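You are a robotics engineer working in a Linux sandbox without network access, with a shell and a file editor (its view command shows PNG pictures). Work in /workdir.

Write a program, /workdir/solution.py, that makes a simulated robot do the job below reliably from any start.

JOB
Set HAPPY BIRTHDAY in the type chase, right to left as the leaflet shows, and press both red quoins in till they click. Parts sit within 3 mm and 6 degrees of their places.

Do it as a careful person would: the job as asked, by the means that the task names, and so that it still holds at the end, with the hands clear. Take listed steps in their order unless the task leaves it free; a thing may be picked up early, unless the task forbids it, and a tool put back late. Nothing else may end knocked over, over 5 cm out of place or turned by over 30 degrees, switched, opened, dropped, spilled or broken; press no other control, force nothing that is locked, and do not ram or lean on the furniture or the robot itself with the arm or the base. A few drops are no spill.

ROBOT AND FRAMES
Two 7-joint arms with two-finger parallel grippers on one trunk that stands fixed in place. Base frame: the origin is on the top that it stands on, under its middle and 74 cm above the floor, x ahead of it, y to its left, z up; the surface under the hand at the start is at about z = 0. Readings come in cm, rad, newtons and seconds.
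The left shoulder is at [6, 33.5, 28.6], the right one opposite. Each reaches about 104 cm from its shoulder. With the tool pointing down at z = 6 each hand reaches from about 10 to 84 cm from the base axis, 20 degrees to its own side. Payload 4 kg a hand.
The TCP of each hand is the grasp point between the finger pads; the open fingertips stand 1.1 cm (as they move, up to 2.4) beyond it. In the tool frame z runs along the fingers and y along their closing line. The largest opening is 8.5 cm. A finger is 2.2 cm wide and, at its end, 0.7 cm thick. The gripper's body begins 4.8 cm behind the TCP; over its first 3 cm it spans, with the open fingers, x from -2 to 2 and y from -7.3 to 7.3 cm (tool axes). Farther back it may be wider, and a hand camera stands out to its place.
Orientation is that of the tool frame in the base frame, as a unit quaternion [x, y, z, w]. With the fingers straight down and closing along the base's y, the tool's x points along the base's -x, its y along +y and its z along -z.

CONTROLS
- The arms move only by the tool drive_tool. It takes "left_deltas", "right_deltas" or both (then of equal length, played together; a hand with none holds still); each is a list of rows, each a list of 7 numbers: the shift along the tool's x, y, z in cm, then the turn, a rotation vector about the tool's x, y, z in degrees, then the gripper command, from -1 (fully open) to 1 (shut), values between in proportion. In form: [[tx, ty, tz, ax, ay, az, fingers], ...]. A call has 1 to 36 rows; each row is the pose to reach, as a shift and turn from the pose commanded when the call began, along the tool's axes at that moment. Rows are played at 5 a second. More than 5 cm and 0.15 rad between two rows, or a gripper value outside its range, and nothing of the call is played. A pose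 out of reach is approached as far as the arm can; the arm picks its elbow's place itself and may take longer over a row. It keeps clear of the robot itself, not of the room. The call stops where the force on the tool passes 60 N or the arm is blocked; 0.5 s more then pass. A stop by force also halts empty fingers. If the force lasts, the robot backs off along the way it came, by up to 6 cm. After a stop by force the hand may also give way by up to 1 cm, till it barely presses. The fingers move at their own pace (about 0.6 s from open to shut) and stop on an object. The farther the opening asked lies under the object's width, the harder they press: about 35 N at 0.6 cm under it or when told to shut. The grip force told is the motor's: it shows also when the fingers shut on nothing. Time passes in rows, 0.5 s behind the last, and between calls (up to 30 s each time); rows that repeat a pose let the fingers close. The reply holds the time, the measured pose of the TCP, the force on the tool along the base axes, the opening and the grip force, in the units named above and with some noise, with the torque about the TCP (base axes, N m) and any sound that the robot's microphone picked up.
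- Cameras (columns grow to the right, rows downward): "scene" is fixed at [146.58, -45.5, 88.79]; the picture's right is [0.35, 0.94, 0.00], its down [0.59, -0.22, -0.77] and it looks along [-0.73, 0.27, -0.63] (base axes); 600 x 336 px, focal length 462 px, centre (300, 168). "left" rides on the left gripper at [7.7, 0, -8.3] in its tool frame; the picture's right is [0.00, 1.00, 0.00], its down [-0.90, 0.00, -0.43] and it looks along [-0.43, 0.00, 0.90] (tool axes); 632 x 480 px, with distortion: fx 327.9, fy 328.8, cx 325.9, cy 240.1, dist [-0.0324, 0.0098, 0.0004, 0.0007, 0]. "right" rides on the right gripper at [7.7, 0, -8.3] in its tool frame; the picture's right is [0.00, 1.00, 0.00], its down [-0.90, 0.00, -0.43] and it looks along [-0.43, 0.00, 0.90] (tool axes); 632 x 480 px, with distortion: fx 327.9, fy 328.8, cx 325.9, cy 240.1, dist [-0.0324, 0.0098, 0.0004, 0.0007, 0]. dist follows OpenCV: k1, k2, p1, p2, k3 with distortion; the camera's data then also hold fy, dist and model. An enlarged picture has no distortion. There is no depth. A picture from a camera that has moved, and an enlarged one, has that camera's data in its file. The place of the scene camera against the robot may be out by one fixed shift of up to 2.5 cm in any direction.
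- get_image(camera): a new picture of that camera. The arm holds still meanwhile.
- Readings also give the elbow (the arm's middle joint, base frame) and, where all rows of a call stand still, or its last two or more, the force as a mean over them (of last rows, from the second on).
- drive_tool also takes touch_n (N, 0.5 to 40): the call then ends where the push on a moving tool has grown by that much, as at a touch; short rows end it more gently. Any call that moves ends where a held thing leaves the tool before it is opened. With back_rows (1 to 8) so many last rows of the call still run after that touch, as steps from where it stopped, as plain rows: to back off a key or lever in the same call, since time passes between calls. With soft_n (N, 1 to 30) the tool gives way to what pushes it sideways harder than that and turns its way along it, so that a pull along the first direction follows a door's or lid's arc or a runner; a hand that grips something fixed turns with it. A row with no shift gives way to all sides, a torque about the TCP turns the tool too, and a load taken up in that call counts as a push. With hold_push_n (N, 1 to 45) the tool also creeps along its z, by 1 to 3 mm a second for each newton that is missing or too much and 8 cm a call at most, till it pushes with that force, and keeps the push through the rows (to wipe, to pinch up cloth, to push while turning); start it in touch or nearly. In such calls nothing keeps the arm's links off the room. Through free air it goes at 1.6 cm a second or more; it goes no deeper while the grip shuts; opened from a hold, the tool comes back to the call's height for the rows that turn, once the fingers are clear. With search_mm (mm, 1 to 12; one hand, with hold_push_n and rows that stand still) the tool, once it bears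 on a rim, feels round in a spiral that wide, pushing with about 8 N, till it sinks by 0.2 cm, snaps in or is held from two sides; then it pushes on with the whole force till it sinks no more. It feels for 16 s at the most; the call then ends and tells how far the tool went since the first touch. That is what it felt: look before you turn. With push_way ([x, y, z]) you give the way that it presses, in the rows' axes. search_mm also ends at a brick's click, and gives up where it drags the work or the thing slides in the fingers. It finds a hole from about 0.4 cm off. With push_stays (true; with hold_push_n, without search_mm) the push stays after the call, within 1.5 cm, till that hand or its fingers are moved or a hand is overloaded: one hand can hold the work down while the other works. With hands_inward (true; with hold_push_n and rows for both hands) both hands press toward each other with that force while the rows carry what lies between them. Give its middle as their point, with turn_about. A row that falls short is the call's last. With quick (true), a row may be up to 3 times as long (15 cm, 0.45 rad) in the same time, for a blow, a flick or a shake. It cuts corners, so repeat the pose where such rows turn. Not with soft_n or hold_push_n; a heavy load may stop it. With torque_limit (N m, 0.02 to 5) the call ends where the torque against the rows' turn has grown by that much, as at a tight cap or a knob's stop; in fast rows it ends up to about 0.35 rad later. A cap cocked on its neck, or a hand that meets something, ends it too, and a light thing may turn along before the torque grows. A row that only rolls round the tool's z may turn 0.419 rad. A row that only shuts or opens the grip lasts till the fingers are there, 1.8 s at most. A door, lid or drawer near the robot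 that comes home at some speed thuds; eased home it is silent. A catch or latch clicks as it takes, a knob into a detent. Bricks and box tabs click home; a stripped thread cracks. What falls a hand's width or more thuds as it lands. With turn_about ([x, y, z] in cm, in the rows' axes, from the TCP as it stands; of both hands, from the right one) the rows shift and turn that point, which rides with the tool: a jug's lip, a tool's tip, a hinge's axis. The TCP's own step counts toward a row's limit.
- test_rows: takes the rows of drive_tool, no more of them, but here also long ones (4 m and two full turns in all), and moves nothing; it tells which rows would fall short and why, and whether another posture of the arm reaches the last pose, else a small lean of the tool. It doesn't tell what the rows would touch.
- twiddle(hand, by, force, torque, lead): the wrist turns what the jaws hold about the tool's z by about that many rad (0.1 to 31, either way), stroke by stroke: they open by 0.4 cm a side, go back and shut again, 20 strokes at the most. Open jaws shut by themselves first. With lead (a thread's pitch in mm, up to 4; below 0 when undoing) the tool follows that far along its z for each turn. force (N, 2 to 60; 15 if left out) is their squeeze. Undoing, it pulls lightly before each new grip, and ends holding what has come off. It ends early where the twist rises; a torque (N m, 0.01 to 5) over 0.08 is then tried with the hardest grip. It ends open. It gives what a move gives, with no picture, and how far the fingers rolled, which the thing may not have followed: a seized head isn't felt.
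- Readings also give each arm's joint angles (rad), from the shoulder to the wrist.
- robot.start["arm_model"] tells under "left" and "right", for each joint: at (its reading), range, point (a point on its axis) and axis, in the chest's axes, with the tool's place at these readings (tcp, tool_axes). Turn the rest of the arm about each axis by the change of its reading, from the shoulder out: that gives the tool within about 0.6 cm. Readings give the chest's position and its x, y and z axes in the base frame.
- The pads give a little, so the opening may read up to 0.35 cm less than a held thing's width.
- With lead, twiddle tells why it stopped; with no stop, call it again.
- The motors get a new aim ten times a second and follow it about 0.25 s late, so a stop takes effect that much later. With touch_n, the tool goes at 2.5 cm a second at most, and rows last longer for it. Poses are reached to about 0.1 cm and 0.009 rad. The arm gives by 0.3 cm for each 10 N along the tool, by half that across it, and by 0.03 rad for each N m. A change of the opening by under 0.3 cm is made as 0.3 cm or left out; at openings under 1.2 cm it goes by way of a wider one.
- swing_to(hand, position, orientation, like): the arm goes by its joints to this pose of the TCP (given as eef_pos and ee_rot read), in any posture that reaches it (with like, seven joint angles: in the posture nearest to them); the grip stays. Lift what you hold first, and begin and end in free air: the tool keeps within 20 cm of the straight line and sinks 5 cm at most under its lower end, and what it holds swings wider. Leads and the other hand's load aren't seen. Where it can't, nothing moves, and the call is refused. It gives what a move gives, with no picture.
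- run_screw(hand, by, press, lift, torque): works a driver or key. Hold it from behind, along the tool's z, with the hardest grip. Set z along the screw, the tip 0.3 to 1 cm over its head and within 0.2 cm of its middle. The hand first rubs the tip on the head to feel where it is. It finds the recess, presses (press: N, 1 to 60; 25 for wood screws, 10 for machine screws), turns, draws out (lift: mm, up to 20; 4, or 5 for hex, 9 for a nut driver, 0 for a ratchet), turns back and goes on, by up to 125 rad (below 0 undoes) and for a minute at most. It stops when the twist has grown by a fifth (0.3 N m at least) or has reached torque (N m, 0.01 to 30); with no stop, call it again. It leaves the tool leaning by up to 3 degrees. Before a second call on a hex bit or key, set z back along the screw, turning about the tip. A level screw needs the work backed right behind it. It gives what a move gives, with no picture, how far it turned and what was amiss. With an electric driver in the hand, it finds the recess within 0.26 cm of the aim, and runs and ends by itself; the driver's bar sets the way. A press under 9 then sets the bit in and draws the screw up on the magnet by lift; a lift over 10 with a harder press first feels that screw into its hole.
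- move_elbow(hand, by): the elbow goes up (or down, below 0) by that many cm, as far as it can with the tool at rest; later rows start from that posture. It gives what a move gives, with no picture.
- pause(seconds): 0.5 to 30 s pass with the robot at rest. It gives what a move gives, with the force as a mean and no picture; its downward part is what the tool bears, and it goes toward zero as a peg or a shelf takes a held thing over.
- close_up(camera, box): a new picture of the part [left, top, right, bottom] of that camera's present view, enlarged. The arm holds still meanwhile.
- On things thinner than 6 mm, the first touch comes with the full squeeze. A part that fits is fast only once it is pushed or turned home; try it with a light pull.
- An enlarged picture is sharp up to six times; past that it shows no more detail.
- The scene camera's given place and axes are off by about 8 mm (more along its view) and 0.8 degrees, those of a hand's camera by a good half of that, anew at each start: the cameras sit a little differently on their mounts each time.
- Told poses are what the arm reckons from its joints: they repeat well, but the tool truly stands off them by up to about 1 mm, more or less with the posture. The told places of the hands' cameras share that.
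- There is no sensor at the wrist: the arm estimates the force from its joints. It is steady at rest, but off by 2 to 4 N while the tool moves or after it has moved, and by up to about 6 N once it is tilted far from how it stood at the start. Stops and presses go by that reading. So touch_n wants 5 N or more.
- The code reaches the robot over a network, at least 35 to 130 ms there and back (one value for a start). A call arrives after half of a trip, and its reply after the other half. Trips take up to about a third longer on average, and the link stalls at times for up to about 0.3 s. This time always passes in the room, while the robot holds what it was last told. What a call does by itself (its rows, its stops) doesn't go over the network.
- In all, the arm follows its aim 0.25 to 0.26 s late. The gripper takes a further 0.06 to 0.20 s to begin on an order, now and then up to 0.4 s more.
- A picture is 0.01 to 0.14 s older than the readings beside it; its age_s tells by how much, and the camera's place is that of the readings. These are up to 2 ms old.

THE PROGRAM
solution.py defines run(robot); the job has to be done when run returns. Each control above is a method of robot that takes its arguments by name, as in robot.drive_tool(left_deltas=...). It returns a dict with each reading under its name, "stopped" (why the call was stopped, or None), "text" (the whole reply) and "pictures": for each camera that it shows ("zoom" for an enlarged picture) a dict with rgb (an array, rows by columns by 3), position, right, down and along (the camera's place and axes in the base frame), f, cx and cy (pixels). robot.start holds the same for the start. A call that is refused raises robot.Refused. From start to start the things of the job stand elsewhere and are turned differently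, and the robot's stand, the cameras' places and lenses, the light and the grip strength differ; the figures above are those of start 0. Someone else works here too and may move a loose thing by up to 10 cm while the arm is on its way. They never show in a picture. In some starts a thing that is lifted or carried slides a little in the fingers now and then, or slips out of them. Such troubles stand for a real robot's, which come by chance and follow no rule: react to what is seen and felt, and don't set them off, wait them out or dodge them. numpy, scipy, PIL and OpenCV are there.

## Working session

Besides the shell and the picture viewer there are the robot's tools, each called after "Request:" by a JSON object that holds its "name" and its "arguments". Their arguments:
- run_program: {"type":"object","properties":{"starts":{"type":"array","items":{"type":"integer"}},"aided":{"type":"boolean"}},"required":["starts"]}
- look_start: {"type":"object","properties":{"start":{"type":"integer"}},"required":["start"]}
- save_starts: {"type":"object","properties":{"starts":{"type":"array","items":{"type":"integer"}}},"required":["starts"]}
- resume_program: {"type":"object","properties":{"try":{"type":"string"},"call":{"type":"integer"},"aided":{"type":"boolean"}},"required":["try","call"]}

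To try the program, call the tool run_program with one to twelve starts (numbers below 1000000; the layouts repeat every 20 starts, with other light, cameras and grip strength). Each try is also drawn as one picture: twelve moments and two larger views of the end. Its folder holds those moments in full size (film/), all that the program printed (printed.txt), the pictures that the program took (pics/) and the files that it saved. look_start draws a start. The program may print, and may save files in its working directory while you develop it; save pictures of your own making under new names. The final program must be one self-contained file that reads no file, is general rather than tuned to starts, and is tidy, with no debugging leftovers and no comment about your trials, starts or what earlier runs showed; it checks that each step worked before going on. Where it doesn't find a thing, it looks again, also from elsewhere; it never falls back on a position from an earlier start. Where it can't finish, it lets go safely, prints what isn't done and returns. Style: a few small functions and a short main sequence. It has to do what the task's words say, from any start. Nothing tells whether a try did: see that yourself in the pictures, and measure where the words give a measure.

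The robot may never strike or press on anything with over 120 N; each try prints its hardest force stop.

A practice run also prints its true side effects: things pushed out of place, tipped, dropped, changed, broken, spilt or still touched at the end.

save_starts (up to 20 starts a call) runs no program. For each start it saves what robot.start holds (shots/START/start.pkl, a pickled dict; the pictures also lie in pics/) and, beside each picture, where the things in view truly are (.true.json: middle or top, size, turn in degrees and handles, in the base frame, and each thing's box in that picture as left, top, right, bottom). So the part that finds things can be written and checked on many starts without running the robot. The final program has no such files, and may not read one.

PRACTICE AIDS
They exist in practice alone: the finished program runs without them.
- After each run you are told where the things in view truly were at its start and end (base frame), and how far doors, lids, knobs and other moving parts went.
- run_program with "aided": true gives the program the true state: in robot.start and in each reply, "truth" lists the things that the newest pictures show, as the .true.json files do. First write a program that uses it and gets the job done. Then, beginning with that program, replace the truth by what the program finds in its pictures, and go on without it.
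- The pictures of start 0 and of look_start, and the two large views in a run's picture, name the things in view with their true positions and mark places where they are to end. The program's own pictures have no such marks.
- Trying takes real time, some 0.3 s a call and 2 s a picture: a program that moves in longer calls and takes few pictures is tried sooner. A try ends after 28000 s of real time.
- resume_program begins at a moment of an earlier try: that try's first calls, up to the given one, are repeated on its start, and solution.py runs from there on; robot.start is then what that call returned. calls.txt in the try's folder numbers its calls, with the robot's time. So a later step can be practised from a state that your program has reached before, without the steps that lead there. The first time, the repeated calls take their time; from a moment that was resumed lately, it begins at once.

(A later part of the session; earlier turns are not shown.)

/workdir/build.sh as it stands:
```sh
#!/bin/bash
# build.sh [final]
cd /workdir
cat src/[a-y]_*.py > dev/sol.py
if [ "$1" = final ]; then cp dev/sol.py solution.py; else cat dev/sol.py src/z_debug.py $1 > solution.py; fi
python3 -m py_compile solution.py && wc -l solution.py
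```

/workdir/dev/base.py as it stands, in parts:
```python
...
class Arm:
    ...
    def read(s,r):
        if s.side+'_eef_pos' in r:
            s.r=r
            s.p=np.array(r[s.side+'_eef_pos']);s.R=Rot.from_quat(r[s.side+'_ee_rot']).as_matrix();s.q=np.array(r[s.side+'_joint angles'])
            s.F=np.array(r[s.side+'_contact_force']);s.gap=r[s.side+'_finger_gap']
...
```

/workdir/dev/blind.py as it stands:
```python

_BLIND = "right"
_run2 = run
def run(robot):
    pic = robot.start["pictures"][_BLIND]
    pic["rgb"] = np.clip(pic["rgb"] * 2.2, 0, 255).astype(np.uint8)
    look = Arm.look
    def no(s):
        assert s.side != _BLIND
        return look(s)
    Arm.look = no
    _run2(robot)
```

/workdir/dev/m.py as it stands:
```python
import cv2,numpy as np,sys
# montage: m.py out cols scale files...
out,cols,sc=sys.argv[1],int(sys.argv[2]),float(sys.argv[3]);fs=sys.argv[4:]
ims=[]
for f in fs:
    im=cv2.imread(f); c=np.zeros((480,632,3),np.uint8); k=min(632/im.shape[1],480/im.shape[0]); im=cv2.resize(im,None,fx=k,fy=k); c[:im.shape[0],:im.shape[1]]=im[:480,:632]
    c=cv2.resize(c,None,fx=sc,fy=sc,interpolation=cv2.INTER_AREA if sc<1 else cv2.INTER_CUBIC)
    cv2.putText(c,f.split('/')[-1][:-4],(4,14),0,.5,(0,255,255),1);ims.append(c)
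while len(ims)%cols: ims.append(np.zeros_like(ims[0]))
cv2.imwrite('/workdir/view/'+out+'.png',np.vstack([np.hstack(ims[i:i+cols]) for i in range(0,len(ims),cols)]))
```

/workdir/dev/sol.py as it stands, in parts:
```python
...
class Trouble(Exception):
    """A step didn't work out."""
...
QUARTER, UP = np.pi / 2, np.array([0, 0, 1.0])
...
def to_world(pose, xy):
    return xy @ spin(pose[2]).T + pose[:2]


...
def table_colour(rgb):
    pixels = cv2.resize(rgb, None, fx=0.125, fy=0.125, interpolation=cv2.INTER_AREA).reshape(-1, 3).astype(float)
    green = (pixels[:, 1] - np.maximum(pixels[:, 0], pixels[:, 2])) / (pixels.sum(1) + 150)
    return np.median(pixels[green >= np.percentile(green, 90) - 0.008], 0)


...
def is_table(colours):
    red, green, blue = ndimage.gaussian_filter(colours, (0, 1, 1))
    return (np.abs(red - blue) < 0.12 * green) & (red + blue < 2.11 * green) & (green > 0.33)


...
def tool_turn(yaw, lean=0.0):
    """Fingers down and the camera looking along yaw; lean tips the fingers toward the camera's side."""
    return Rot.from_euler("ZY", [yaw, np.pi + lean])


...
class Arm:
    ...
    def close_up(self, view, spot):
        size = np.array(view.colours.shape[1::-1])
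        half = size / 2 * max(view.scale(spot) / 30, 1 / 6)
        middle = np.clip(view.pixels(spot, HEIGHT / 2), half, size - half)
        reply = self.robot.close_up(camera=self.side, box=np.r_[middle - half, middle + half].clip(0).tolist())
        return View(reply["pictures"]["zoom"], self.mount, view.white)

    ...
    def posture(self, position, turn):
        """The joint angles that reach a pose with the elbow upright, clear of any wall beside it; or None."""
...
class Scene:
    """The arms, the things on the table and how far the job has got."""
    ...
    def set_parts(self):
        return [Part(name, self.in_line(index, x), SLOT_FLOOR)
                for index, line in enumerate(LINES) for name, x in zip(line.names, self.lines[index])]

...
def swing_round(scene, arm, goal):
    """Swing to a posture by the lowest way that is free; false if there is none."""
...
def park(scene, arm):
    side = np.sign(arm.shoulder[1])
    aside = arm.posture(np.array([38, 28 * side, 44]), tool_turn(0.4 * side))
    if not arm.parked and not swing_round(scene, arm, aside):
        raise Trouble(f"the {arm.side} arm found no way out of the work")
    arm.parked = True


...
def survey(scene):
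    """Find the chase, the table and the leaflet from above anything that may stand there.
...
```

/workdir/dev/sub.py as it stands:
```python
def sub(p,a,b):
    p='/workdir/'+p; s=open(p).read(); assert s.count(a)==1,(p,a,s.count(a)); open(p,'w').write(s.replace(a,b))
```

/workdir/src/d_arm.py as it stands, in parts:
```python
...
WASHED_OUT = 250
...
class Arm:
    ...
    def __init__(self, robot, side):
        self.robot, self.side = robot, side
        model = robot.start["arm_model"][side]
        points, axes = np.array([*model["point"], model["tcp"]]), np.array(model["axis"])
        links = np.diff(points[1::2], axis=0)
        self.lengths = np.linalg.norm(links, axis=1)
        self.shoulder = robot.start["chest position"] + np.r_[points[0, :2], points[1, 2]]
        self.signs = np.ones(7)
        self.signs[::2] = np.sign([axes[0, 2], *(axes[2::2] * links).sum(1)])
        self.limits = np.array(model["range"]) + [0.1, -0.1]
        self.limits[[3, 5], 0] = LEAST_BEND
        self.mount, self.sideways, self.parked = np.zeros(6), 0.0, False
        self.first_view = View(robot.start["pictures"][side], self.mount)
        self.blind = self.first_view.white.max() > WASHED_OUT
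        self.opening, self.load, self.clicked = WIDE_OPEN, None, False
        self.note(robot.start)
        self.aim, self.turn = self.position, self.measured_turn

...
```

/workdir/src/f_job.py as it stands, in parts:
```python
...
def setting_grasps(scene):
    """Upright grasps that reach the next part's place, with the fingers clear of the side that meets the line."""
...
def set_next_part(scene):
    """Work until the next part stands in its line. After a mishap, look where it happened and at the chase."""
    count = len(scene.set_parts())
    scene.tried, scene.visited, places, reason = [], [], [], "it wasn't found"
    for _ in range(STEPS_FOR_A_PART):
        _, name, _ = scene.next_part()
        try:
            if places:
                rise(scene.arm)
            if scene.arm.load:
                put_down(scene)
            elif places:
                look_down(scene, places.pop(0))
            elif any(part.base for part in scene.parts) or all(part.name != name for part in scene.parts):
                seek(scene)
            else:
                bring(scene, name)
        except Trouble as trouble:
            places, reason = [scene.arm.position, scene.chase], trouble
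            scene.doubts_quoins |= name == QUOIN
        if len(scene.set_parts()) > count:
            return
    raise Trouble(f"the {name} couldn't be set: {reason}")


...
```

Request:
{"name": "run_program", "arguments": {"starts": [0,12,19,5,4], "aided": true}}

```text
start 0: the program ran to its end; ended at 955 s after 619 calls; force stops 0; side effects: none; picture: runs/042_start0/film.png
truly, at the start (base frame, cm): wooden letter h block middle [53.6, -17.4, 1.2], turned 104.0 degrees; wooden letter a block middle [60.6, -16.0, 1.2], turned 124.0 degrees; wooden letter p block middle [64.0, 5.0, 1.2], turned 53.0 degrees; wooden letter p block middle [50.2, 5.9, 1.2], turned -25.0 degrees; wooden letter y block middle [77.7, 8.6, 1.2], turned 82.0 degrees; wooden letter b block middle [79.6, -13.1, 1.2], turned -168.0 degrees; wooden letter i block middle [35.6, -16.1, 1.2], turned 114.0 degrees; wooden letter r block middle [92.4, -6.4, 1.2], turned -128.0 degrees; wooden letter t block middle [41.2, -23.3, 1.2], turned -17.0 degrees; wooden letter h block middle [57.0, 10.3, 1.2], turned -163.0 degrees; wooden letter d block middle [17.3, -1.0, 1.2], turned -176.0 degrees; wooden letter a block middle [41.9, -3.1, 1.2], turned -6.0 degrees; wooden letter y block middle [29.2, 8.4, 1.2], turned 34.0 degrees; red quoin middle [71.9, 1.3, 1.0], turned -169.0 degrees; red quoin middle [77.8, -30.4, 1.0], turned -63.0 degrees; type leaflet middle [55.7, 25.5, 13.3], turned 4.0 degrees
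truly, at the end (base frame, cm): wooden letter h block middle [59.7, -3.3, 2.0], turned 0.0 degrees; wooden letter a block middle [52.1, -8.8, 2.0], turned 0.0 degrees; wooden letter p block middle [55.9, -3.2, 2.0], turned 0.0 degrees; wooden letter p block middle [54.3, -3.2, 2.0], turned 0.0 degrees; wooden letter y block middle [50.1, -8.8, 2.0], turned 0.0 degrees; wooden letter b block middle [62.2, -8.8, 2.0], turned 0.0 degrees; wooden letter i block middle [60.8, -8.9, 2.0], turned 0.0 degrees; wooden letter r block middle [59.5, -8.8, 2.0], turned 0.0 degrees; wooden letter t block middle [57.7, -8.8, 2.0], turned 0.0 degrees; wooden letter h block middle [55.9, -8.8, 2.0], turned 0.0 degrees; wooden letter d block middle [54.1, -8.8, 2.0], turned 0.0 degrees; wooden letter a block middle [57.8, -3.3, 2.0], turned 0.0 degrees; wooden letter y block middle [52.4, -3.2, 2.0], turned 0.0 degrees; red quoin middle [50.4, -3.2, 1.8], turned 0.0 degrees; red quoin middle [47.9, -8.8, 1.8], turned -180.0 degrees; type leaflet middle [55.7, 25.5, 13.3], turned 4.0 degrees
[  52  118.8    71] TROUBLE the part slipped out of the fingers [59.46 -3.02  9.16]
[  72  142.4    86] TROUBLE the part couldn't be gripped and lifted [57.51 -3.3   5.13]
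[ 338  525.5   340] TROUBLE the part slipped out of the fingers [35.69 -8.09  7.51]
[ 619  955.1   621] END [6, 9]

start 12: the program ran to its end; ended at 792 s after 524 calls; force stops 0; side effects: none; picture: runs/042_start12/film.png
truly, at the start (base frame, cm): wooden letter h block middle [54.7, 4.3, 1.2], turned 23.0 degrees; wooden letter a block middle [47.0, 1.7, 1.2], turned -6.0 degrees; wooden letter p block middle [22.6, -4.6, 1.2], turned 14.0 degrees; wooden letter p block middle [24.2, 6.5, 1.2], turned 3.0 degrees; wooden letter y block middle [77.6, 4.0, 1.2], turned -121.0 degrees; wooden letter b block middle [62.7, -30.2, 1.2], turned 67.0 degrees; wooden letter i block middle [39.3, -3.3, 1.2], turned -7.0 degrees; wooden letter r block middle [87.0, 11.2, 1.2], turned -139.0 degrees; wooden letter t block middle [33.9, -20.4, 1.2], turned -35.0 degrees; wooden letter h block middle [41.8, -12.3, 1.2], turned -147.0 degrees; wooden letter d block middle [44.7, -25.6, 1.2], turned 21.0 degrees; wooden letter a block middle [35.5, -10.0, 1.2], turned 58.0 degrees; wooden letter y block middle [30.7, -5.8, 1.2], turned 124.0 degrees; red quoin middle [59.2, -14.9, 1.0], turned 40.0 degrees; red quoin middle [83.8, -13.2, 1.0], turned 123.0 degrees; type leaflet middle [58.9, 21.9, 13.3], turned -3.0 degrees
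truly, at the end (base frame, cm): wooden letter h block middle [55.9, -8.8, 2.0], turned 0.0 degrees; wooden letter a block middle [52.1, -8.8, 2.0], turned 0.0 degrees; wooden letter p block middle [54.3, -3.2, 2.0], turned 0.0 degrees; wooden letter p block middle [55.9, -3.2, 2.0], turned 0.0 degrees; wooden letter y block middle [50.0, -8.8, 2.0], turned 0.0 degrees; wooden letter b block middle [62.2, -8.8, 2.0], turned 0.0 degrees; wooden letter i block middle [60.8, -8.8, 2.0], turned 0.0 degrees; wooden letter r block middle [59.5, -8.8, 2.0], turned 0.0 degrees; wooden letter t block middle [57.7, -8.8, 2.0], turned 0.0 degrees; wooden letter h block middle [59.7, -3.2, 2.0], turned 0.0 degrees; wooden letter d block middle [54.0, -8.8, 2.0], turned 0.0 degrees; wooden letter a block middle [57.8, -3.2, 2.0], turned 0.0 degrees; wooden letter y block middle [52.4, -3.2, 2.0], turned 0.0 degrees; red quoin middle [50.4, -3.2, 1.8], turned -180.0 degrees; red quoin middle [47.9, -8.8, 1.8], turned -180.0 degrees; type leaflet middle [58.9, 21.9, 13.3], turned -3.0 degrees
[  39  101.8    56] TROUBLE the part couldn't be gripped and lifted [54.3   4.21  3.52]
[ 524  792.3   530] END [6, 9]

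start 19: the program ran to its end; ended at 982 s after 625 calls; force stops 0; side effects: none; picture: runs/042_start19/film.png
truly, at the start (base frame, cm): wooden letter h block middle [56.3, -3.1, 1.2], turned 24.0 degrees; wooden letter a block middle [43.2, -3.2, 1.2], turned 160.0 degrees; wooden letter p block middle [79.4, 4.2, 1.2], turned -88.0 degrees; wooden letter p block middle [66.6, -10.3, 1.2], turned -57.0 degrees; wooden letter y block middle [49.6, 21.5, 1.2], turned 97.0 degrees; wooden letter b block middle [40.3, 7.2, 1.2], turned 64.0 degrees; wooden letter i block middle [61.5, -3.6, 1.2], turned -169.0 degrees; wooden letter r block middle [33.0, -6.5, 1.2], turned -125.0 degrees; wooden letter t block middle [73.5, 4.4, 1.2], turned 52.0 degrees; wooden letter h block middle [27.7, -2.4, 1.2], turned 135.0 degrees; wooden letter d block middle [73.5, 18.0, 1.2], turned -69.0 degrees; wooden letter a block middle [66.0, 26.4, 1.2], turned 39.0 degrees; wooden letter y block middle [78.3, -7.7, 1.2], turned 88.0 degrees; red quoin middle [38.9, 1.9, 1.0], turned -154.0 degrees; red quoin middle [42.0, 15.9, 1.0], turned 34.0 degrees; wooden letter e block middle [37.7, 11.9, 1.2], turned -178.0 degrees
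truly, at the end (base frame, cm): wooden letter h block middle [50.3, 3.2, 2.0], turned 180.0 degrees; wooden letter a block middle [52.2, 3.2, 2.0], turned -180.0 degrees; wooden letter p block middle [55.8, 3.2, 2.0], turned -180.0 degrees; wooden letter p block middle [54.1, 3.2, 2.0], turned -180.0 degrees; wooden letter y block middle [57.6, 3.2, 2.0], turned -180.0 degrees; wooden letter b block middle [47.8, 8.8, 2.0], turned 180.0 degrees; wooden letter i block middle [49.2, 8.8, 2.0], turned 0.0 degrees; wooden letter r block middle [50.6, 8.8, 2.0], turned -180.0 degrees; wooden letter t block middle [52.3, 8.8, 2.0], turned -180.0 degrees; wooden letter h block middle [54.1, 8.8, 2.0], turned -180.0 degrees; wooden letter d block middle [56.0, 8.8, 2.0], turned 180.0 degrees; wooden letter a block middle [58.0, 8.8, 2.0], turned 180.0 degrees; wooden letter y block middle [60.0, 8.8, 2.0], turned 179.0 degrees; red quoin middle [62.1, 8.8, 1.8], turned 0.0 degrees; red quoin middle [59.6, 3.2, 1.8], turned 0.0 degrees; type leaflet middle [58.8, -24.8, 13.3], turned 180.0 degrees
[ 134  223.4   142] TROUBLE the part slipped out of the fingers [61.65  8.89  8.89]
[ 367  540.1   369] TROUBLE the part slipped out of the fingers [70.73 15.61  8.6 ]
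[ 504  794.6   529] TROUBLE the part slipped out of the fingers [ 60.86 -11.08   7.94]
[ 625  981.6   654] END [6, 9]

start 5: the program crashed; ended at 4 s after 3 calls; force stops 0; side effects: none; picture: runs/042_start5/film.png
truly, at the start (base frame, cm): wooden letter h block middle [22.9, 19.4, 1.2], turned -144.0 degrees; wooden letter a block middle [41.6, -3.8, 1.2], turned 11.0 degrees; wooden letter p block middle [34.4, 13.5, 1.2], turned 10.0 degrees; wooden letter p block middle [38.4, 27.8, 1.2], turned -164.0 degrees; wooden letter y block middle [15.7, -7.5, 1.2], turned -60.0 degrees; wooden letter b block middle [42.2, -19.0, 1.2], turned 128.0 degrees; wooden letter i block middle [33.8, 35.7, 1.2], turned 55.0 degrees; wooden letter r block middle [11.9, -18.4, 1.2], turned 12.0 degrees; wooden letter t block middle [28.4, 32.3, 1.2], turned 168.0 degrees; wooden letter h block middle [34.6, -21.8, 1.2], turned 126.0 degrees; wooden letter d block middle [25.6, 11.8, 1.2], turned 153.0 degrees; wooden letter a block middle [29.7, 25.2, 1.2], turned -110.0 degrees; wooden letter y block middle [36.1, 8.6, 1.2], turned -50.0 degrees; red quoin middle [27.8, -28.6, 1.0], turned 178.0 degrees; red quoin middle [23.3, -37.0, 1.0], turned -105.0 degrees; type leaflet middle [58.6, -6.1, 13.3], turned -86.0 degrees
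truly, at the end (base frame, cm): wooden letter h block middle [22.9, 19.4, 1.2], turned -144.0 degrees; wooden letter a block middle [41.6, -3.8, 1.2], turned 11.0 degrees; wooden letter p block middle [34.4, 13.5, 1.2], turned 10.0 degrees; wooden letter p block middle [38.4, 27.8, 1.2], turned -164.0 degrees; wooden letter y block middle [15.7, -7.5, 1.2], turned -60.0 degrees; wooden letter b block middle [42.2, -19.0, 1.2], turned 128.0 degrees; wooden letter i block middle [33.8, 35.7, 1.2], turned 55.0 degrees; wooden letter r block middle [11.9, -18.4, 1.2], turned 12.0 degrees; wooden letter t block middle [28.4, 32.3, 1.2], turned 168.0 degrees; wooden letter h block middle [34.6, -21.8, 1.2], turned 126.0 degrees; wooden letter d block middle [25.6, 11.8, 1.2], turned 153.0 degrees; wooden letter a block middle [29.7, 25.2, 1.2], turned -110.0 degrees; wooden letter y block middle [36.1, 8.6, 1.2], turned -50.0 degrees; red quoin middle [27.8, -28.6, 1.0], turned 178.0 degrees; red quoin middle [23.3, -37.0, 1.0], turned -105.0 degrees; wooden letter e block middle [23.1, -22.3, 1.2], turned -88.0 degrees
Traceback (most recent call last):
  File "solution.py", line 1448, in run
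    _run2(robot)
    ~~~~~^^^^^^^
  File "solution.py", line 1433, in run
    try: _run(_Robot(robot))
         ~~~~^^^^^^^^^^^^^^^
  File "solution.py", line 1314, in run
    survey(scene)
    ~~~~~~^^^^^^^
  File "solution.py", line 1366, in g
    r = f(*a, **k)
  File "solution.py", line 782, in survey
    views.append(arm.look())
                 ~~~~~~~~^^
  File "solution.py", line 1445, in no
    assert s.side != _BLIND
           ^^^^^^^^^^^^^^^^
AssertionError

start 4: the program ran to its end; ended at 845 s after 522 calls; force stops 0; side effects: none; picture: runs/042_start4/film.png
truly, at the start (base frame, cm): wooden letter h block middle [43.9, -16.0, 1.2], turned 46.0 degrees; wooden letter a block middle [39.7, -28.2, 1.2], turned 144.0 degrees; wooden letter p block middle [18.7, -14.4, 1.2], turned -128.0 degrees; wooden letter p block middle [34.1, 28.5, 1.2], turned -134.0 degrees; wooden letter y block middle [17.5, -9.7, 1.2], turned -136.0 degrees; wooden letter b block middle [34.7, -29.3, 1.2], turned 78.0 degrees; wooden letter i block middle [16.1, 27.3, 1.2], turned 161.0 degrees; wooden letter r block middle [8.6, -11.5, 1.2], turned -4.0 degrees; wooden letter t block middle [34.7, 11.3, 1.2], turned -41.0 degrees; wooden letter h block middle [20.7, -36.7, 1.2], turned -129.0 degrees; wooden letter d block middle [16.1, 16.3, 1.2], turned 143.0 degrees; wooden letter a block middle [11.0, 5.3, 1.2], turned -7.0 degrees; wooden letter y block middle [22.6, 12.2, 1.2], turned 27.0 degrees; red quoin middle [14.0, -16.2, 1.0], turned -109.0 degrees; red quoin middle [14.3, -28.9, 1.0], turned -109.0 degrees; type leaflet middle [59.7, -4.0, 13.3], turned -91.0 degrees
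truly, at the end (base frame, cm): wooden letter h block middle [31.8, -14.7, 2.0], turned -90.0 degrees; wooden letter a block middle [26.2, -7.1, 2.0], turned -90.0 degrees; wooden letter p block middle [31.8, -10.9, 2.0], turned -90.0 degrees; wooden letter p block middle [31.8, -9.3, 2.0], turned -90.0 degrees; wooden letter y block middle [31.8, -7.4, 2.0], turned -90.0 degrees; wooden letter b block middle [26.2, -17.2, 2.0], turned -90.0 degrees; wooden letter i block middle [26.2, -15.8, 2.0], turned -90.0 degrees; wooden letter r block middle [26.2, -14.4, 2.0], turned -90.0 degrees; wooden letter t block middle [26.2, -12.7, 2.0], turned -90.0 degrees; wooden letter h block middle [26.2, -10.9, 2.0], turned -90.0 degrees; wooden letter d block middle [26.2, -9.0, 2.0], turned -90.0 degrees; wooden letter a block middle [31.8, -12.8, 2.0], turned -90.0 degrees; wooden letter y block middle [26.2, -5.0, 2.0], turned -90.0 degrees; red quoin middle [31.8, -5.4, 1.8], turned -90.0 degrees; red quoin middle [26.2, -2.9, 1.8], turned -90.0 degrees
[ 326  506.2   333] TROUBLE the part couldn't be gripped and lifted [ 21.46 -37.27   3.11]
[ 522  844.7   539] END [6, 9]
```

```bash
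cd /workdir && python3 - <<'E'
import glob,cv2,numpy as np,os
exec(open('dev/sol.py').read())
np.set_printoptions(precision=2,suppress=True,linewidth=160)
ims=[]
for n,side in ((5,'right'),(4,'left'),(0,'left'),(0,'right')):
    rgb0=cv2.imread(f'shots/{n}/pics/000_{side}.png')[...,::-1]; base=table_colour(rgb0.copy())
    print(n,side,base)
    for target in (240,255,270,290,320,360,420):
        rgb=np.clip(rgb0*(target/base[1]),0,255).astype(np.uint8)
        w=table_colour(rgb); t=is_table(np.moveaxis((rgb/w).astype(np.float32),-1,0))
        print('   ',target,w,'green clipped %.2f'%(rgb[...,1]>=252).mean(),'of table %.2f'%(rgb[...,1]>=252)[t].mean())
rgb=cv2.imread('shots/1004/pics/000_left.png')[...,::-1].copy(); w=table_colour(rgb); t=is_table(np.moveaxis((rgb/w).astype(np.float32),-1,0))
print((rgb[...,1]>=252).mean(),(rgb[...,1]>=252)[t].mean())
E
```

```text
5 right [136. 158. 136.]
    240 [203. 236. 204.] green clipped 0.28 of table 0.24
    255 [208. 242. 209.] green clipped 0.42 of table 0.39
    270 [211. 246. 212.] green clipped 0.52 of table 0.45
    290 [221. 254. 222.] green clipped 0.61 of table 0.61
    320 [179. 189. 180.] green clipped 0.72 of table 0.80
    360 [142.5 158.  142. ] green clipped 0.76 of table 0.10
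    420 [117. 122. 114.] green clipped 0.81 of table 0.42
4 left [139. 156. 133.]
    240 [213. 240. 204.] green clipped 0.14 of table 0.06
    255 [221. 248. 211.] green clipped 0.43 of table 0.52
    270 [205. 231. 196.] green clipped 0.55 of table 0.40
    290 [211. 239. 202.] green clipped 0.64 of table 0.24
    320 [229. 255. 219.] green clipped 0.75 of table 0.66
    360 [255. 255. 255.] green clipped 0.79 of table 0.84
    420 [255. 255. 255.] green clipped 0.83 of table 0.86
0 left [153. 166. 140.]
    240 [216. 236. 198.] green clipped 0.25 of table 0.23
    255 [223. 243. 204.] green clipped 0.39 of table 0.37
    270 [223. 242. 203.] green clipped 0.51 of table 0.47
    290 [211.  230.  195.5] green clipped 0.61 of table 0.32
    320 [255. 255. 255.] green clipped 0.71 of table 0.86
    360 [255. 255. 255.] green clipped 0.75 of table 0.89
    420 [255. 255. 255.] green clipped 0.80 of table 0.88
0 right [158. 174. 143.]
    240 [213. 235. 192.] green clipped 0.24 of table 0.28
    255 [217. 240. 196.] green clipped 0.43 of table 0.33
    270 [225. 248. 203.] green clipped 0.57 of table 0.48
    290 [234. 254. 211.] green clipped 0.70 of table 0.66
    320 [255. 255. 252.] green clipped 0.78 of table 0.91
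    360 [255. 255. 255.] green clipped 0.83 of table 0.95
    420 [255. 255. 255.] green clipped 0.84 of table 0.94
0.397896888185654 0.26321600421857494
```

```bash
cd /workdir && python3 - <<'E'
exec(open('dev/sub.py').read())
sub('src/d_arm.py', '''self.blind = self.first_view.white.max() > WASHED_OUT''', '''self.blind = np.median(self.first_view.picture["rgb"][..., 1]) > WASHED_OUT''')
sub('dev/blind.py','"right"','"left"')
E
./build.sh dev/blind.py
```

```text
1448 solution.py
```

Request:
{"name": "run_program", "arguments": {"starts": [5,16,19,8,4], "aided": true}}

```text
start 5: the program ran to its end; ended at 1309 s after 965 calls; force stops 0; side effects: none; picture: runs/043_start5/film.png
truly, at the start (base frame, cm): wooden letter h block middle [22.9, 19.4, 1.2], turned -144.0 degrees; wooden letter a block middle [41.6, -3.8, 1.2], turned 11.0 degrees; wooden letter p block middle [34.4, 13.5, 1.2], turned 10.0 degrees; wooden letter p block middle [38.4, 27.8, 1.2], turned -164.0 degrees; wooden letter y block middle [15.7, -7.5, 1.2], turned -60.0 degrees; wooden letter b block middle [42.2, -19.0, 1.2], turned 128.0 degrees; wooden letter i block middle [33.8, 35.7, 1.2], turned 55.0 degrees; wooden letter r block middle [11.9, -18.4, 1.2], turned 12.0 degrees; wooden letter t block middle [28.4, 32.3, 1.2], turned 168.0 degrees; wooden letter h block middle [34.6, -21.8, 1.2], turned 126.0 degrees; wooden letter d block middle [25.6, 11.8, 1.2], turned 153.0 degrees; wooden letter a block middle [29.7, 25.2, 1.2], turned -110.0 degrees; wooden letter y block middle [36.1, 8.6, 1.2], turned -50.0 degrees; red quoin middle [27.8, -28.6, 1.0], turned 178.0 degrees; red quoin middle [23.3, -37.0, 1.0], turned -105.0 degrees; type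 leaflet middle [58.6, -6.1, 13.3], turned -86.0 degrees
truly, at the end (base frame, cm): wooden letter h block middle [31.8, -9.7, 2.0], turned -90.0 degrees; wooden letter a block middle [41.6, -3.8, 1.2], turned 11.0 degrees; wooden letter p block middle [31.8, -5.9, 2.0], turned -90.0 degrees; wooden letter p block middle [31.8, -4.3, 2.0], turned -90.0 degrees; wooden letter y block middle [31.8, -2.5, 2.0], turned -90.0 degrees; wooden letter b block middle [49.4, -40.5, 1.2], turned 107.0 degrees; wooden letter i block middle [33.8, 35.7, 1.2], turned 55.0 degrees; wooden letter r block middle [11.9, -18.4, 1.2], turned 12.0 degrees; wooden letter t block middle [28.4, 32.3, 1.2], turned 168.0 degrees; wooden letter h block middle [34.6, -21.8, 1.2], turned 126.0 degrees; wooden letter d block middle [25.6, 11.8, 1.2], turned 153.0 degrees; wooden letter a block middle [31.8, -7.8, 2.0], turned -90.0 degrees; wooden letter y block middle [36.1, 8.6, 1.2], turned -50.0 degrees; red quoin middle [31.8, -0.4, 1.8], turned 90.0 degrees; red quoin middle [23.3, -37.0, 1.0], turned -105.0 degrees
[ 132  318.2   176] TROUBLE the part couldn't be gripped and lifted [39.05 27.86  3.44]
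[ 963 1292.8   848] TROUBLE the B couldn't be set: it wasn't found [ 49.44 -40.5    8.33]
Not done (the B couldn't be set: it wasn't found). Still to set: B I R T H D A Y quoin
[ 965 1309.3   854] END [6, 0]

start 16: the program ran to its end; ended at 964 s after 582 calls; force stops 0; side effects: none; picture: runs/043_start16/film.png
truly, at the start (base frame, cm): wooden letter h block middle [39.5, -11.7, 1.2], turned 173.0 degrees; wooden letter a block middle [28.5, -21.2, 1.2], turned 36.0 degrees; wooden letter p block middle [12.0, 24.6, 1.2], turned 119.0 degrees; wooden letter p block middle [17.5, -7.7, 1.2], turned -42.0 degrees; wooden letter y block middle [49.3, -23.5, 1.2], turned -175.0 degrees; wooden letter i block middle [28.3, 31.5, 1.2], turned 117.0 degrees; wooden letter r block middle [27.5, -31.7, 1.2], turned -56.0 degrees; wooden letter t block middle [29.6, 25.1, 1.2], turned -168.0 degrees; wooden letter h block middle [14.6, -31.2, 1.2], turned -57.0 degrees; wooden letter d block middle [19.2, 13.2, 1.2], turned -16.0 degrees; wooden letter a block middle [20.6, 20.1, 1.2], turned -116.0 degrees; wooden letter y block middle [32.5, 13.8, 1.2], turned 142.0 degrees; red quoin middle [27.7, -13.3, 1.0], turned 61.0 degrees; red quoin middle [9.5, -22.1, 1.0], turned 57.0 degrees; type leaflet middle [57.4, 4.1, 13.3], turned -83.0 degrees; wooden letter e block middle [23.1, -17.3, 1.2], turned -88.0 degrees
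truly, at the end (base frame, cm): wooden letter h block middle [31.8, -4.7, 2.0], turned -90.0 degrees; wooden letter a block middle [31.8, -2.8, 2.0], turned -90.0 degrees; wooden letter p block middle [31.8, 0.7, 2.0], turned -90.0 degrees; wooden letter p block middle [31.8, -0.9, 2.0], turned -90.0 degrees; wooden letter y block middle [26.2, 5.0, 2.0], turned -90.0 degrees; wooden letter b block middle [26.2, -7.2, 2.0], turned -90.0 degrees; wooden letter i block middle [26.2, -5.9, 2.0], turned -90.0 degrees; wooden letter r block middle [26.2, -4.5, 2.0], turned -90.0 degrees; wooden letter t block middle [26.2, -2.7, 2.0], turned -90.0 degrees; wooden letter h block middle [26.2, -0.9, 2.0], turned -90.0 degrees; wooden letter d block middle [26.2, 1.0, 2.0], turned -90.0 degrees; wooden letter a block middle [26.2, 2.9, 2.0], turned -90.0 degrees; wooden letter y block middle [31.8, 2.5, 2.0], turned -90.0 degrees; red quoin middle [26.2, 7.1, 1.8], turned -90.0 degrees; red quoin middle [31.8, 4.6, 1.8], turned 90.0 degrees
[ 582  963.9   608] END [6, 9]

start 19: the program ran to its end; ended at 884 s after 544 calls; force stops 0; side effects: none; picture: runs/043_start19/film.png
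truly, at the start (base frame, cm): wooden letter h block middle [56.3, -3.1, 1.2], turned 24.0 degrees; wooden letter a block middle [43.2, -3.2, 1.2], turned 160.0 degrees; wooden letter p block middle [79.4, 4.2, 1.2], turned -88.0 degrees; wooden letter p block middle [66.6, -10.3, 1.2], turned -57.0 degrees; wooden letter y block middle [49.6, 21.5, 1.2], turned 97.0 degrees; wooden letter b block middle [40.3, 7.2, 1.2], turned 64.0 degrees; wooden letter i block middle [61.5, -3.6, 1.2], turned -169.0 degrees; wooden letter r block middle [33.0, -6.5, 1.2], turned -125.0 degrees; wooden letter t block middle [73.5, 4.4, 1.2], turned 52.0 degrees; wooden letter h block middle [27.7, -2.4, 1.2], turned 135.0 degrees; wooden letter d block middle [73.5, 18.0, 1.2], turned -69.0 degrees; wooden letter a block middle [66.0, 26.4, 1.2], turned 39.0 degrees; wooden letter y block middle [78.3, -7.7, 1.2], turned 88.0 degrees; red quoin middle [38.9, 1.9, 1.0], turned -154.0 degrees; red quoin middle [42.0, 15.9, 1.0], turned 34.0 degrees; wooden letter e block middle [37.7, 11.9, 1.2], turned -178.0 degrees
truly, at the end (base frame, cm): wooden letter h block middle [50.3, 3.2, 2.0], turned 180.0 degrees; wooden letter a block middle [52.2, 3.2, 2.0], turned 180.0 degrees; wooden letter p block middle [55.7, 3.2, 2.0], turned 180.0 degrees; wooden letter p block middle [54.1, 3.2, 2.0], turned 180.0 degrees; wooden letter y block middle [57.6, 3.2, 2.0], turned 180.0 degrees; wooden letter b block middle [47.8, 8.8, 2.0], turned 180.0 degrees; wooden letter i block middle [49.1, 8.8, 2.0], turned 0.0 degrees; wooden letter r block middle [50.5, 8.8, 2.0], turned 180.0 degrees; wooden letter t block middle [52.3, 8.8, 2.0], turned 180.0 degrees; wooden letter h block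 middle [54.1, 8.8, 2.0], turned 180.0 degrees; wooden letter d block middle [55.9, 8.8, 2.0], turned 180.0 degrees; wooden letter a block middle [57.9, 8.8, 2.0], turned 180.0 degrees; wooden letter y block middle [59.9, 8.8, 2.0], turned 180.0 degrees; red quoin middle [59.6, 3.2, 1.8], turned -180.0 degrees; red quoin middle [62.1, 8.8, 1.8], turned 0.0 degrees; type leaflet middle [58.8, -24.8, 13.3], turned 180.0 degrees
[ 342  542.0   358] TROUBLE the part slipped out of the fingers [62.93 15.04 15.2 ]
[ 544  883.9   572] END [6, 9]

start 8: the program ran to its end; ended at 1053 s after 643 calls; force stops 0; side effects: none; picture: runs/043_start8/film.png
truly, at the start (base frame, cm): wooden letter h block middle [30.8, -1.9, 1.2], turned 137.0 degrees; wooden letter a block middle [73.4, 0.4, 1.2], turned -116.0 degrees; wooden letter p block middle [35.3, -11.6, 1.2], turned -86.0 degrees; wooden letter p block middle [45.1, 7.2, 1.2], turned 65.0 degrees; wooden letter y block middle [69.4, 6.3, 1.2], turned 179.0 degrees; wooden letter b block middle [78.2, -13.4, 1.2], turned 58.0 degrees; wooden letter i block middle [47.0, -19.7, 1.2], turned -23.0 degrees; wooden letter r block middle [90.4, -5.0, 1.2], turned 173.0 degrees; wooden letter t block middle [29.1, 2.7, 1.2], turned 70.0 degrees; wooden letter h block middle [59.6, 4.6, 1.2], turned 92.0 degrees; wooden letter d block middle [55.2, 8.4, 1.2], turned 96.0 degrees; wooden letter a block middle [20.3, 1.3, 1.2], turned -74.0 degrees; wooden letter y block middle [31.8, 16.8, 1.2], turned -105.0 degrees; red quoin middle [55.5, -15.7, 1.0], turned 89.0 degrees; red quoin middle [77.9, -5.8, 1.0], turned -80.0 degrees; type leaflet middle [58.7, 23.0, 13.3], turned -3.0 degrees
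truly, at the end (base frame, cm): wooden letter h block middle [55.9, -8.8, 2.0], turned 0.0 degrees; wooden letter a block middle [57.8, -3.2, 2.0], turned 0.0 degrees; wooden letter p block middle [55.9, -3.2, 2.0], turned 0.0 degrees; wooden letter p block middle [54.3, -3.2, 2.0], turned 0.0 degrees; wooden letter y block middle [52.5, -3.2, 2.0], turned 0.0 degrees; wooden letter b block middle [62.2, -8.8, 2.0], turned 0.0 degrees; wooden letter i block middle [60.8, -8.8, 2.0], turned 0.0 degrees; wooden letter r block middle [59.4, -8.8, 2.0], turned 0.0 degrees; wooden letter t block middle [57.7, -8.8, 2.0], turned 0.0 degrees; wooden letter h block middle [59.7, -3.2, 2.0], turned 0.0 degrees; wooden letter d block middle [54.0, -8.8, 2.0], turned 0.0 degrees; wooden letter a block middle [52.1, -8.8, 2.0], turned 0.0 degrees; wooden letter y block middle [50.1, -8.8, 2.0], turned 0.0 degrees; red quoin middle [50.4, -3.2, 1.8], turned 0.0 degrees; red quoin middle [47.9, -8.8, 1.8], turned 0.0 degrees; type leaflet middle [58.7, 23.0, 13.3], turned -3.0 degrees
[ 226  370.0   238] TROUBLE the part slipped out of the fingers [61.93 -8.92  9.15]
[ 244  395.4   252] TROUBLE the part slipped out of the fingers [59.69 -8.91  9.12]
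[ 284  461.1   289] TROUBLE the part couldn't be gripped and lifted [ 58.76 -24.23   2.7 ]
[ 406  646.2   423] TROUBLE the part slipped out of the fingers [88.77 -7.73  8.17]
[ 643 1052.6   680] END [6, 9]

start 4: the program ran to its end; ended at 741 s after 653 calls; force stops 0; side effects: none; picture: runs/043_start4/film.png
truly, at the start (base frame, cm): wooden letter h block middle [43.9, -16.0, 1.2], turned 46.0 degrees; wooden letter a block middle [39.7, -28.2, 1.2], turned 144.0 degrees; wooden letter p block middle [18.7, -14.4, 1.2], turned -128.0 degrees; wooden letter p block middle [34.1, 28.5, 1.2], turned -134.0 degrees; wooden letter y block middle [17.5, -9.7, 1.2], turned -136.0 degrees; wooden letter b block middle [34.7, -29.3, 1.2], turned 78.0 degrees; wooden letter i block middle [16.1, 27.3, 1.2], turned 161.0 degrees; wooden letter r block middle [8.6, -11.5, 1.2], turned -4.0 degrees; wooden letter t block middle [34.7, 11.3, 1.2], turned -41.0 degrees; wooden letter h block middle [20.7, -36.7, 1.2], turned -129.0 degrees; wooden letter d block middle [16.1, 16.3, 1.2], turned 143.0 degrees; wooden letter a block middle [11.0, 5.3, 1.2], turned -7.0 degrees; wooden letter y block middle [22.6, 12.2, 1.2], turned 27.0 degrees; red quoin middle [14.0, -16.2, 1.0], turned -109.0 degrees; red quoin middle [14.3, -28.9, 1.0], turned -109.0 degrees; type leaflet middle [59.7, -4.0, 13.3], turned -91.0 degrees
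truly, at the end (base frame, cm): wooden letter h block middle [54.6, -38.1, 1.2], turned 50.0 degrees; wooden letter a block middle [39.7, -28.2, 1.2], turned 144.0 degrees; wooden letter p block middle [18.7, -14.4, 1.2], turned -128.0 degrees; wooden letter p block middle [34.1, 28.5, 1.2], turned -134.0 degrees; wooden letter y block middle [17.5, -9.7, 1.2], turned -136.0 degrees; wooden letter b block middle [34.7, -29.3, 1.2], turned 78.0 degrees; wooden letter i block middle [16.1, 27.3, 1.2], turned 161.0 degrees; wooden letter r block middle [8.6, -11.5, 1.2], turned -4.0 degrees; wooden letter t block middle [34.7, 11.3, 1.2], turned -41.0 degrees; wooden letter h block middle [20.7, -36.7, 1.2], turned -129.0 degrees; wooden letter d block middle [16.1, 16.3, 1.2], turned 143.0 degrees; wooden letter a block middle [11.0, 5.3, 1.2], turned -7.0 degrees; wooden letter y block middle [22.6, 12.2, 1.2], turned 27.0 degrees; red quoin middle [14.0, -16.2, 1.0], turned -109.0 degrees; red quoin middle [14.3, -28.9, 1.0], turned -109.0 degrees
[ 651  730.0   507] TROUBLE the H couldn't be set: it wasn't found [ 54.54 -37.98   8.37]
Not done (the H couldn't be set: it wasn't found). Still to set: H A P P Y quoin B I R T H D A Y quoin
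[ 653  740.6   511] END [0, 0]
```

```bash
cd /workdir; ls view | head -50
```

```text
a.png
b.png
ex.png
l14.png
s202.png
scenes0.png
scenes1.png
w202.png
```

```bash
cd /workdir && python3 - <<'E'
exec(open('dev/sub.py').read())
sub('src/f_job.py', '''    count = len(scene.set_parts())
''', '''    if not setting_grasps(scene):
        raise Trouble("no hand that sees reaches the next place")
    count = len(scene.set_parts())
''')
E
cat > /tmp/leaf.py <<'E'

def run(robot):
    scene = Scene(robot); survey(scene)
    print(scene.leaflet)
    from PIL import Image
    arm = scene.arms[0]
    park(scene, scene.arms[1])
    for k, dx in enumerate((-10, 10)):
        spot = to_world(scene.leaflet, np.array([dx, -27.0]))
        j = arm.posture(np.r_[spot, 24], tool_turn(scene.leaflet[2] + QUARTER, 0.7))
        print(j, swing_round(scene, arm, j))
        Image.fromarray(robot.close_up(camera="right", box=[170, 20, 470, 290])["pictures"]["zoom"]["rgb"]).save(f"leaf{k}.png")
        Image.fromarray(robot.get_image(camera="right")["pictures"]["right"]["rgb"]).save(f"leafw{k}.png")
E
./build.sh /tmp/leaf.py
```

```text
1451 solution.py
```

Request:
{"name": "run_program", "arguments": {"starts": [0], "aided": true}}

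```text
start 0: the program crashed; ended at 30 s after 14 calls; force stops 0; side effects: none; picture: runs/044_start0/film.png
truly, at the start (base frame, cm): wooden letter h block middle [53.6, -17.4, 1.2], turned 104.0 degrees; wooden letter a block middle [60.6, -16.0, 1.2], turned 124.0 degrees; wooden letter p block middle [64.0, 5.0, 1.2], turned 53.0 degrees; wooden letter p block middle [50.2, 5.9, 1.2], turned -25.0 degrees; wooden letter y block middle [77.7, 8.6, 1.2], turned 82.0 degrees; wooden letter b block middle [79.6, -13.1, 1.2], turned -168.0 degrees; wooden letter i block middle [35.6, -16.1, 1.2], turned 114.0 degrees; wooden letter r block middle [92.4, -6.4, 1.2], turned -128.0 degrees; wooden letter t block middle [41.2, -23.3, 1.2], turned -17.0 degrees; wooden letter h block middle [57.0, 10.3, 1.2], turned -163.0 degrees; wooden letter d block middle [17.3, -1.0, 1.2], turned -176.0 degrees; wooden letter a block middle [41.9, -3.1, 1.2], turned -6.0 degrees; wooden letter y block middle [29.2, 8.4, 1.2], turned 34.0 degrees; red quoin middle [71.9, 1.3, 1.0], turned -169.0 degrees; red quoin middle [77.8, -30.4, 1.0], turned -63.0 degrees; type leaflet middle [55.7, 25.5, 13.3], turned 4.0 degrees
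truly, at the end (base frame, cm): wooden letter h block middle [53.6, -17.4, 1.2], turned 104.0 degrees; wooden letter a block middle [60.6, -16.0, 1.2], turned 124.0 degrees; wooden letter p block middle [64.0, 5.0, 1.2], turned 53.0 degrees; wooden letter p block middle [50.2, 5.9, 1.2], turned -25.0 degrees; wooden letter y block middle [77.7, 8.6, 1.2], turned 82.0 degrees; wooden letter b block middle [79.6, -13.1, 1.2], turned -168.0 degrees; wooden letter i block middle [35.6, -16.1, 1.2], turned 114.0 degrees; wooden letter r block middle [92.4, -6.4, 1.2], turned -128.0 degrees; wooden letter t block middle [41.2, -23.3, 1.2], turned -17.0 degrees; wooden letter h block middle [57.0, 10.3, 1.2], turned -163.0 degrees; wooden letter d block middle [17.3, -1.0, 1.2], turned -176.0 degrees; wooden letter a block middle [41.9, -3.1, 1.2], turned -6.0 degrees; wooden letter y block middle [29.2, 8.4, 1.2], turned 34.0 degrees; red quoin middle [71.9, 1.3, 1.0], turned -169.0 degrees; red quoin middle [77.8, -30.4, 1.0], turned -63.0 degrees; type leaflet middle [55.7, 25.5, 13.3], turned 4.0 degrees
[56.  26.   0.1]
[ 0.9   0.95  0.    0.79  0.5   1.9  -2.32] True
Traceback (most recent call last):
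  File "solution.py", line 1449, in run
    print(j, swing_round(scene, arm, j))
             ~~~~~~~~~~~^^^^^^^^^^^^^^^
  File "solution.py", line 714, in swing_round
    ways = [[]] + [[raised((start + goal) / 2, by, aside)] for by in (0.04, 0.1, 0.2) for aside in (0, -0.25, 0.25)]
                            ~~~~~~^~~~~~
TypeError: unsupported operand type(s) for +: 'float' and 'NoneType'
```

```bash
cd /workdir && python3 dev/m.py leaf 2 1.2 runs/044_start0/leafw0.png runs/044_start0/leafw1.png runs/044_start0/leaf0.png runs/044_start0/leaf1.png
```

```text
[ WARN:0@0.027] global loadsave.cpp:275 findDecoder imread_('runs/044_start0/leafw1.png'): can't open/read file: check file path/integrity
Traceback (most recent call last):
  File "/workdir/dev/m.py", line 6, in <module>
    im=cv2.imread(f); c=np.zeros((480,632,3),np.uint8); k=min(632/im.shape[1],480/im.shape[0]); im=cv2.resize(im,None,fx=k,fy=k); c[:im.shape[0],:im.shape[1]]=im[:480,:632]
                                                                  ^^^^^^^^
AttributeError: 'NoneType' object has no attribute 'shape'
```

View /workdir/view/leaf.png

```text
The path /workdir/view/leaf.png does not exist. Please provide a valid path.
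```

```bash
cd /workdir && ls runs/044_start0/ && python3 dev/m.py leaf 2 1.3 runs/044_start0/leafw0.png runs/044_start0/leaf0.png; grep -n "no hand that sees" src/f_job.py
```

```text
calls.txt
film
film.png
leaf0.png
leafw0.png
log.txt
pics
printed.txt
solution.py
358:        raise Trouble("no hand that sees reaches the next place")
```

View /workdir/view/leaf.png

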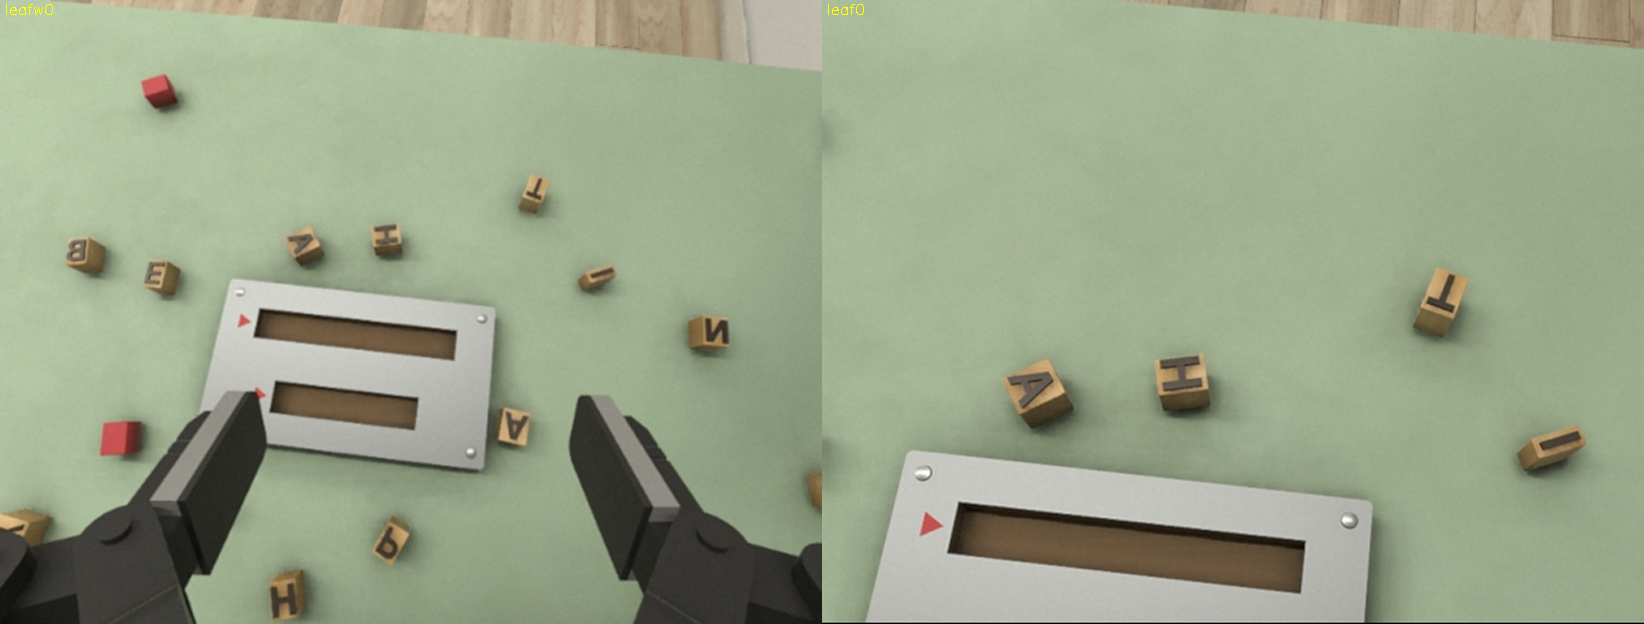

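```bash
cd /workdir && cat > /tmp/leaf.py <<'E'

def run(robot):
    scene = Scene(robot); survey(scene)
    from PIL import Image
    arm = scene.arms[1]
    park(scene, scene.arms[0])
    for k, dx in enumerate((-10, 8)):
        spot = to_world(scene.leaflet, np.array([dx, -24.0]))
        j = arm.posture(np.r_[spot, 24], tool_turn(scene.leaflet[2] + QUARTER, -0.55))
        if j is None or not swing_round(scene, arm, j): print("no", k); continue
        Image.fromarray(robot.close_up(camera="left", box=[150, 20, 490, 290])["pictures"]["zoom"]["rgb"]).save(f"leaf{k}.png")
        Image.fromarray(robot.get_image(camera="left")["pictures"]["left"]["rgb"]).save(f"leafw{k}.png")
E
./build.sh /tmp/leaf.py
```

```text
1450 solution.py
```

Request:
{"name": "run_program", "arguments": {"starts": [0], "aided": true}}

```text
start 0: the program ran to its end; ended at 22 s after 14 calls; force stops 0; side effects: none; picture: runs/045_start0/film.png
truly, at the start (base frame, cm): wooden letter h block middle [53.6, -17.4, 1.2], turned 104.0 degrees; wooden letter a block middle [60.6, -16.0, 1.2], turned 124.0 degrees; wooden letter p block middle [64.0, 5.0, 1.2], turned 53.0 degrees; wooden letter p block middle [50.2, 5.9, 1.2], turned -25.0 degrees; wooden letter y block middle [77.7, 8.6, 1.2], turned 82.0 degrees; wooden letter b block middle [79.6, -13.1, 1.2], turned -168.0 degrees; wooden letter i block middle [35.6, -16.1, 1.2], turned 114.0 degrees; wooden letter r block middle [92.4, -6.4, 1.2], turned -128.0 degrees; wooden letter t block middle [41.2, -23.3, 1.2], turned -17.0 degrees; wooden letter h block middle [57.0, 10.3, 1.2], turned -163.0 degrees; wooden letter d block middle [17.3, -1.0, 1.2], turned -176.0 degrees; wooden letter a block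 middle [41.9, -3.1, 1.2], turned -6.0 degrees; wooden letter y block middle [29.2, 8.4, 1.2], turned 34.0 degrees; red quoin middle [71.9, 1.3, 1.0], turned -169.0 degrees; red quoin middle [77.8, -30.4, 1.0], turned -63.0 degrees; type leaflet middle [55.7, 25.5, 13.3], turned 4.0 degrees
truly, at the end (base frame, cm): wooden letter h block middle [53.6, -17.4, 1.2], turned 104.0 degrees; wooden letter a block middle [60.6, -16.0, 1.2], turned 124.0 degrees; wooden letter p block middle [64.0, 5.0, 1.2], turned 53.0 degrees; wooden letter p block middle [50.2, 5.9, 1.2], turned -25.0 degrees; wooden letter y block middle [77.7, 8.6, 1.2], turned 82.0 degrees; wooden letter b block middle [79.6, -13.1, 1.2], turned -168.0 degrees; wooden letter i block middle [35.6, -16.1, 1.2], turned 114.0 degrees; wooden letter r block middle [92.4, -6.4, 1.2], turned -128.0 degrees; wooden letter t block middle [41.2, -23.3, 1.2], turned -17.0 degrees; wooden letter h block middle [57.0, 10.3, 1.2], turned -163.0 degrees; wooden letter d block middle [17.3, -1.0, 1.2], turned -176.0 degrees; wooden letter a block middle [41.9, -3.1, 1.2], turned -6.0 degrees; wooden letter y block middle [29.2, 8.4, 1.2], turned 34.0 degrees; red quoin middle [71.9, 1.3, 1.0], turned -169.0 degrees; red quoin middle [77.8, -30.4, 1.0], turned -63.0 degrees; type leaflet middle [55.7, 25.5, 13.3], turned 4.0 degrees
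no 1
```

```bash
cd /workdir && python3 dev/m.py leaf 2 1.3 $(ls runs/045_start0/leaf*.png)
```

```text
(no output)
```

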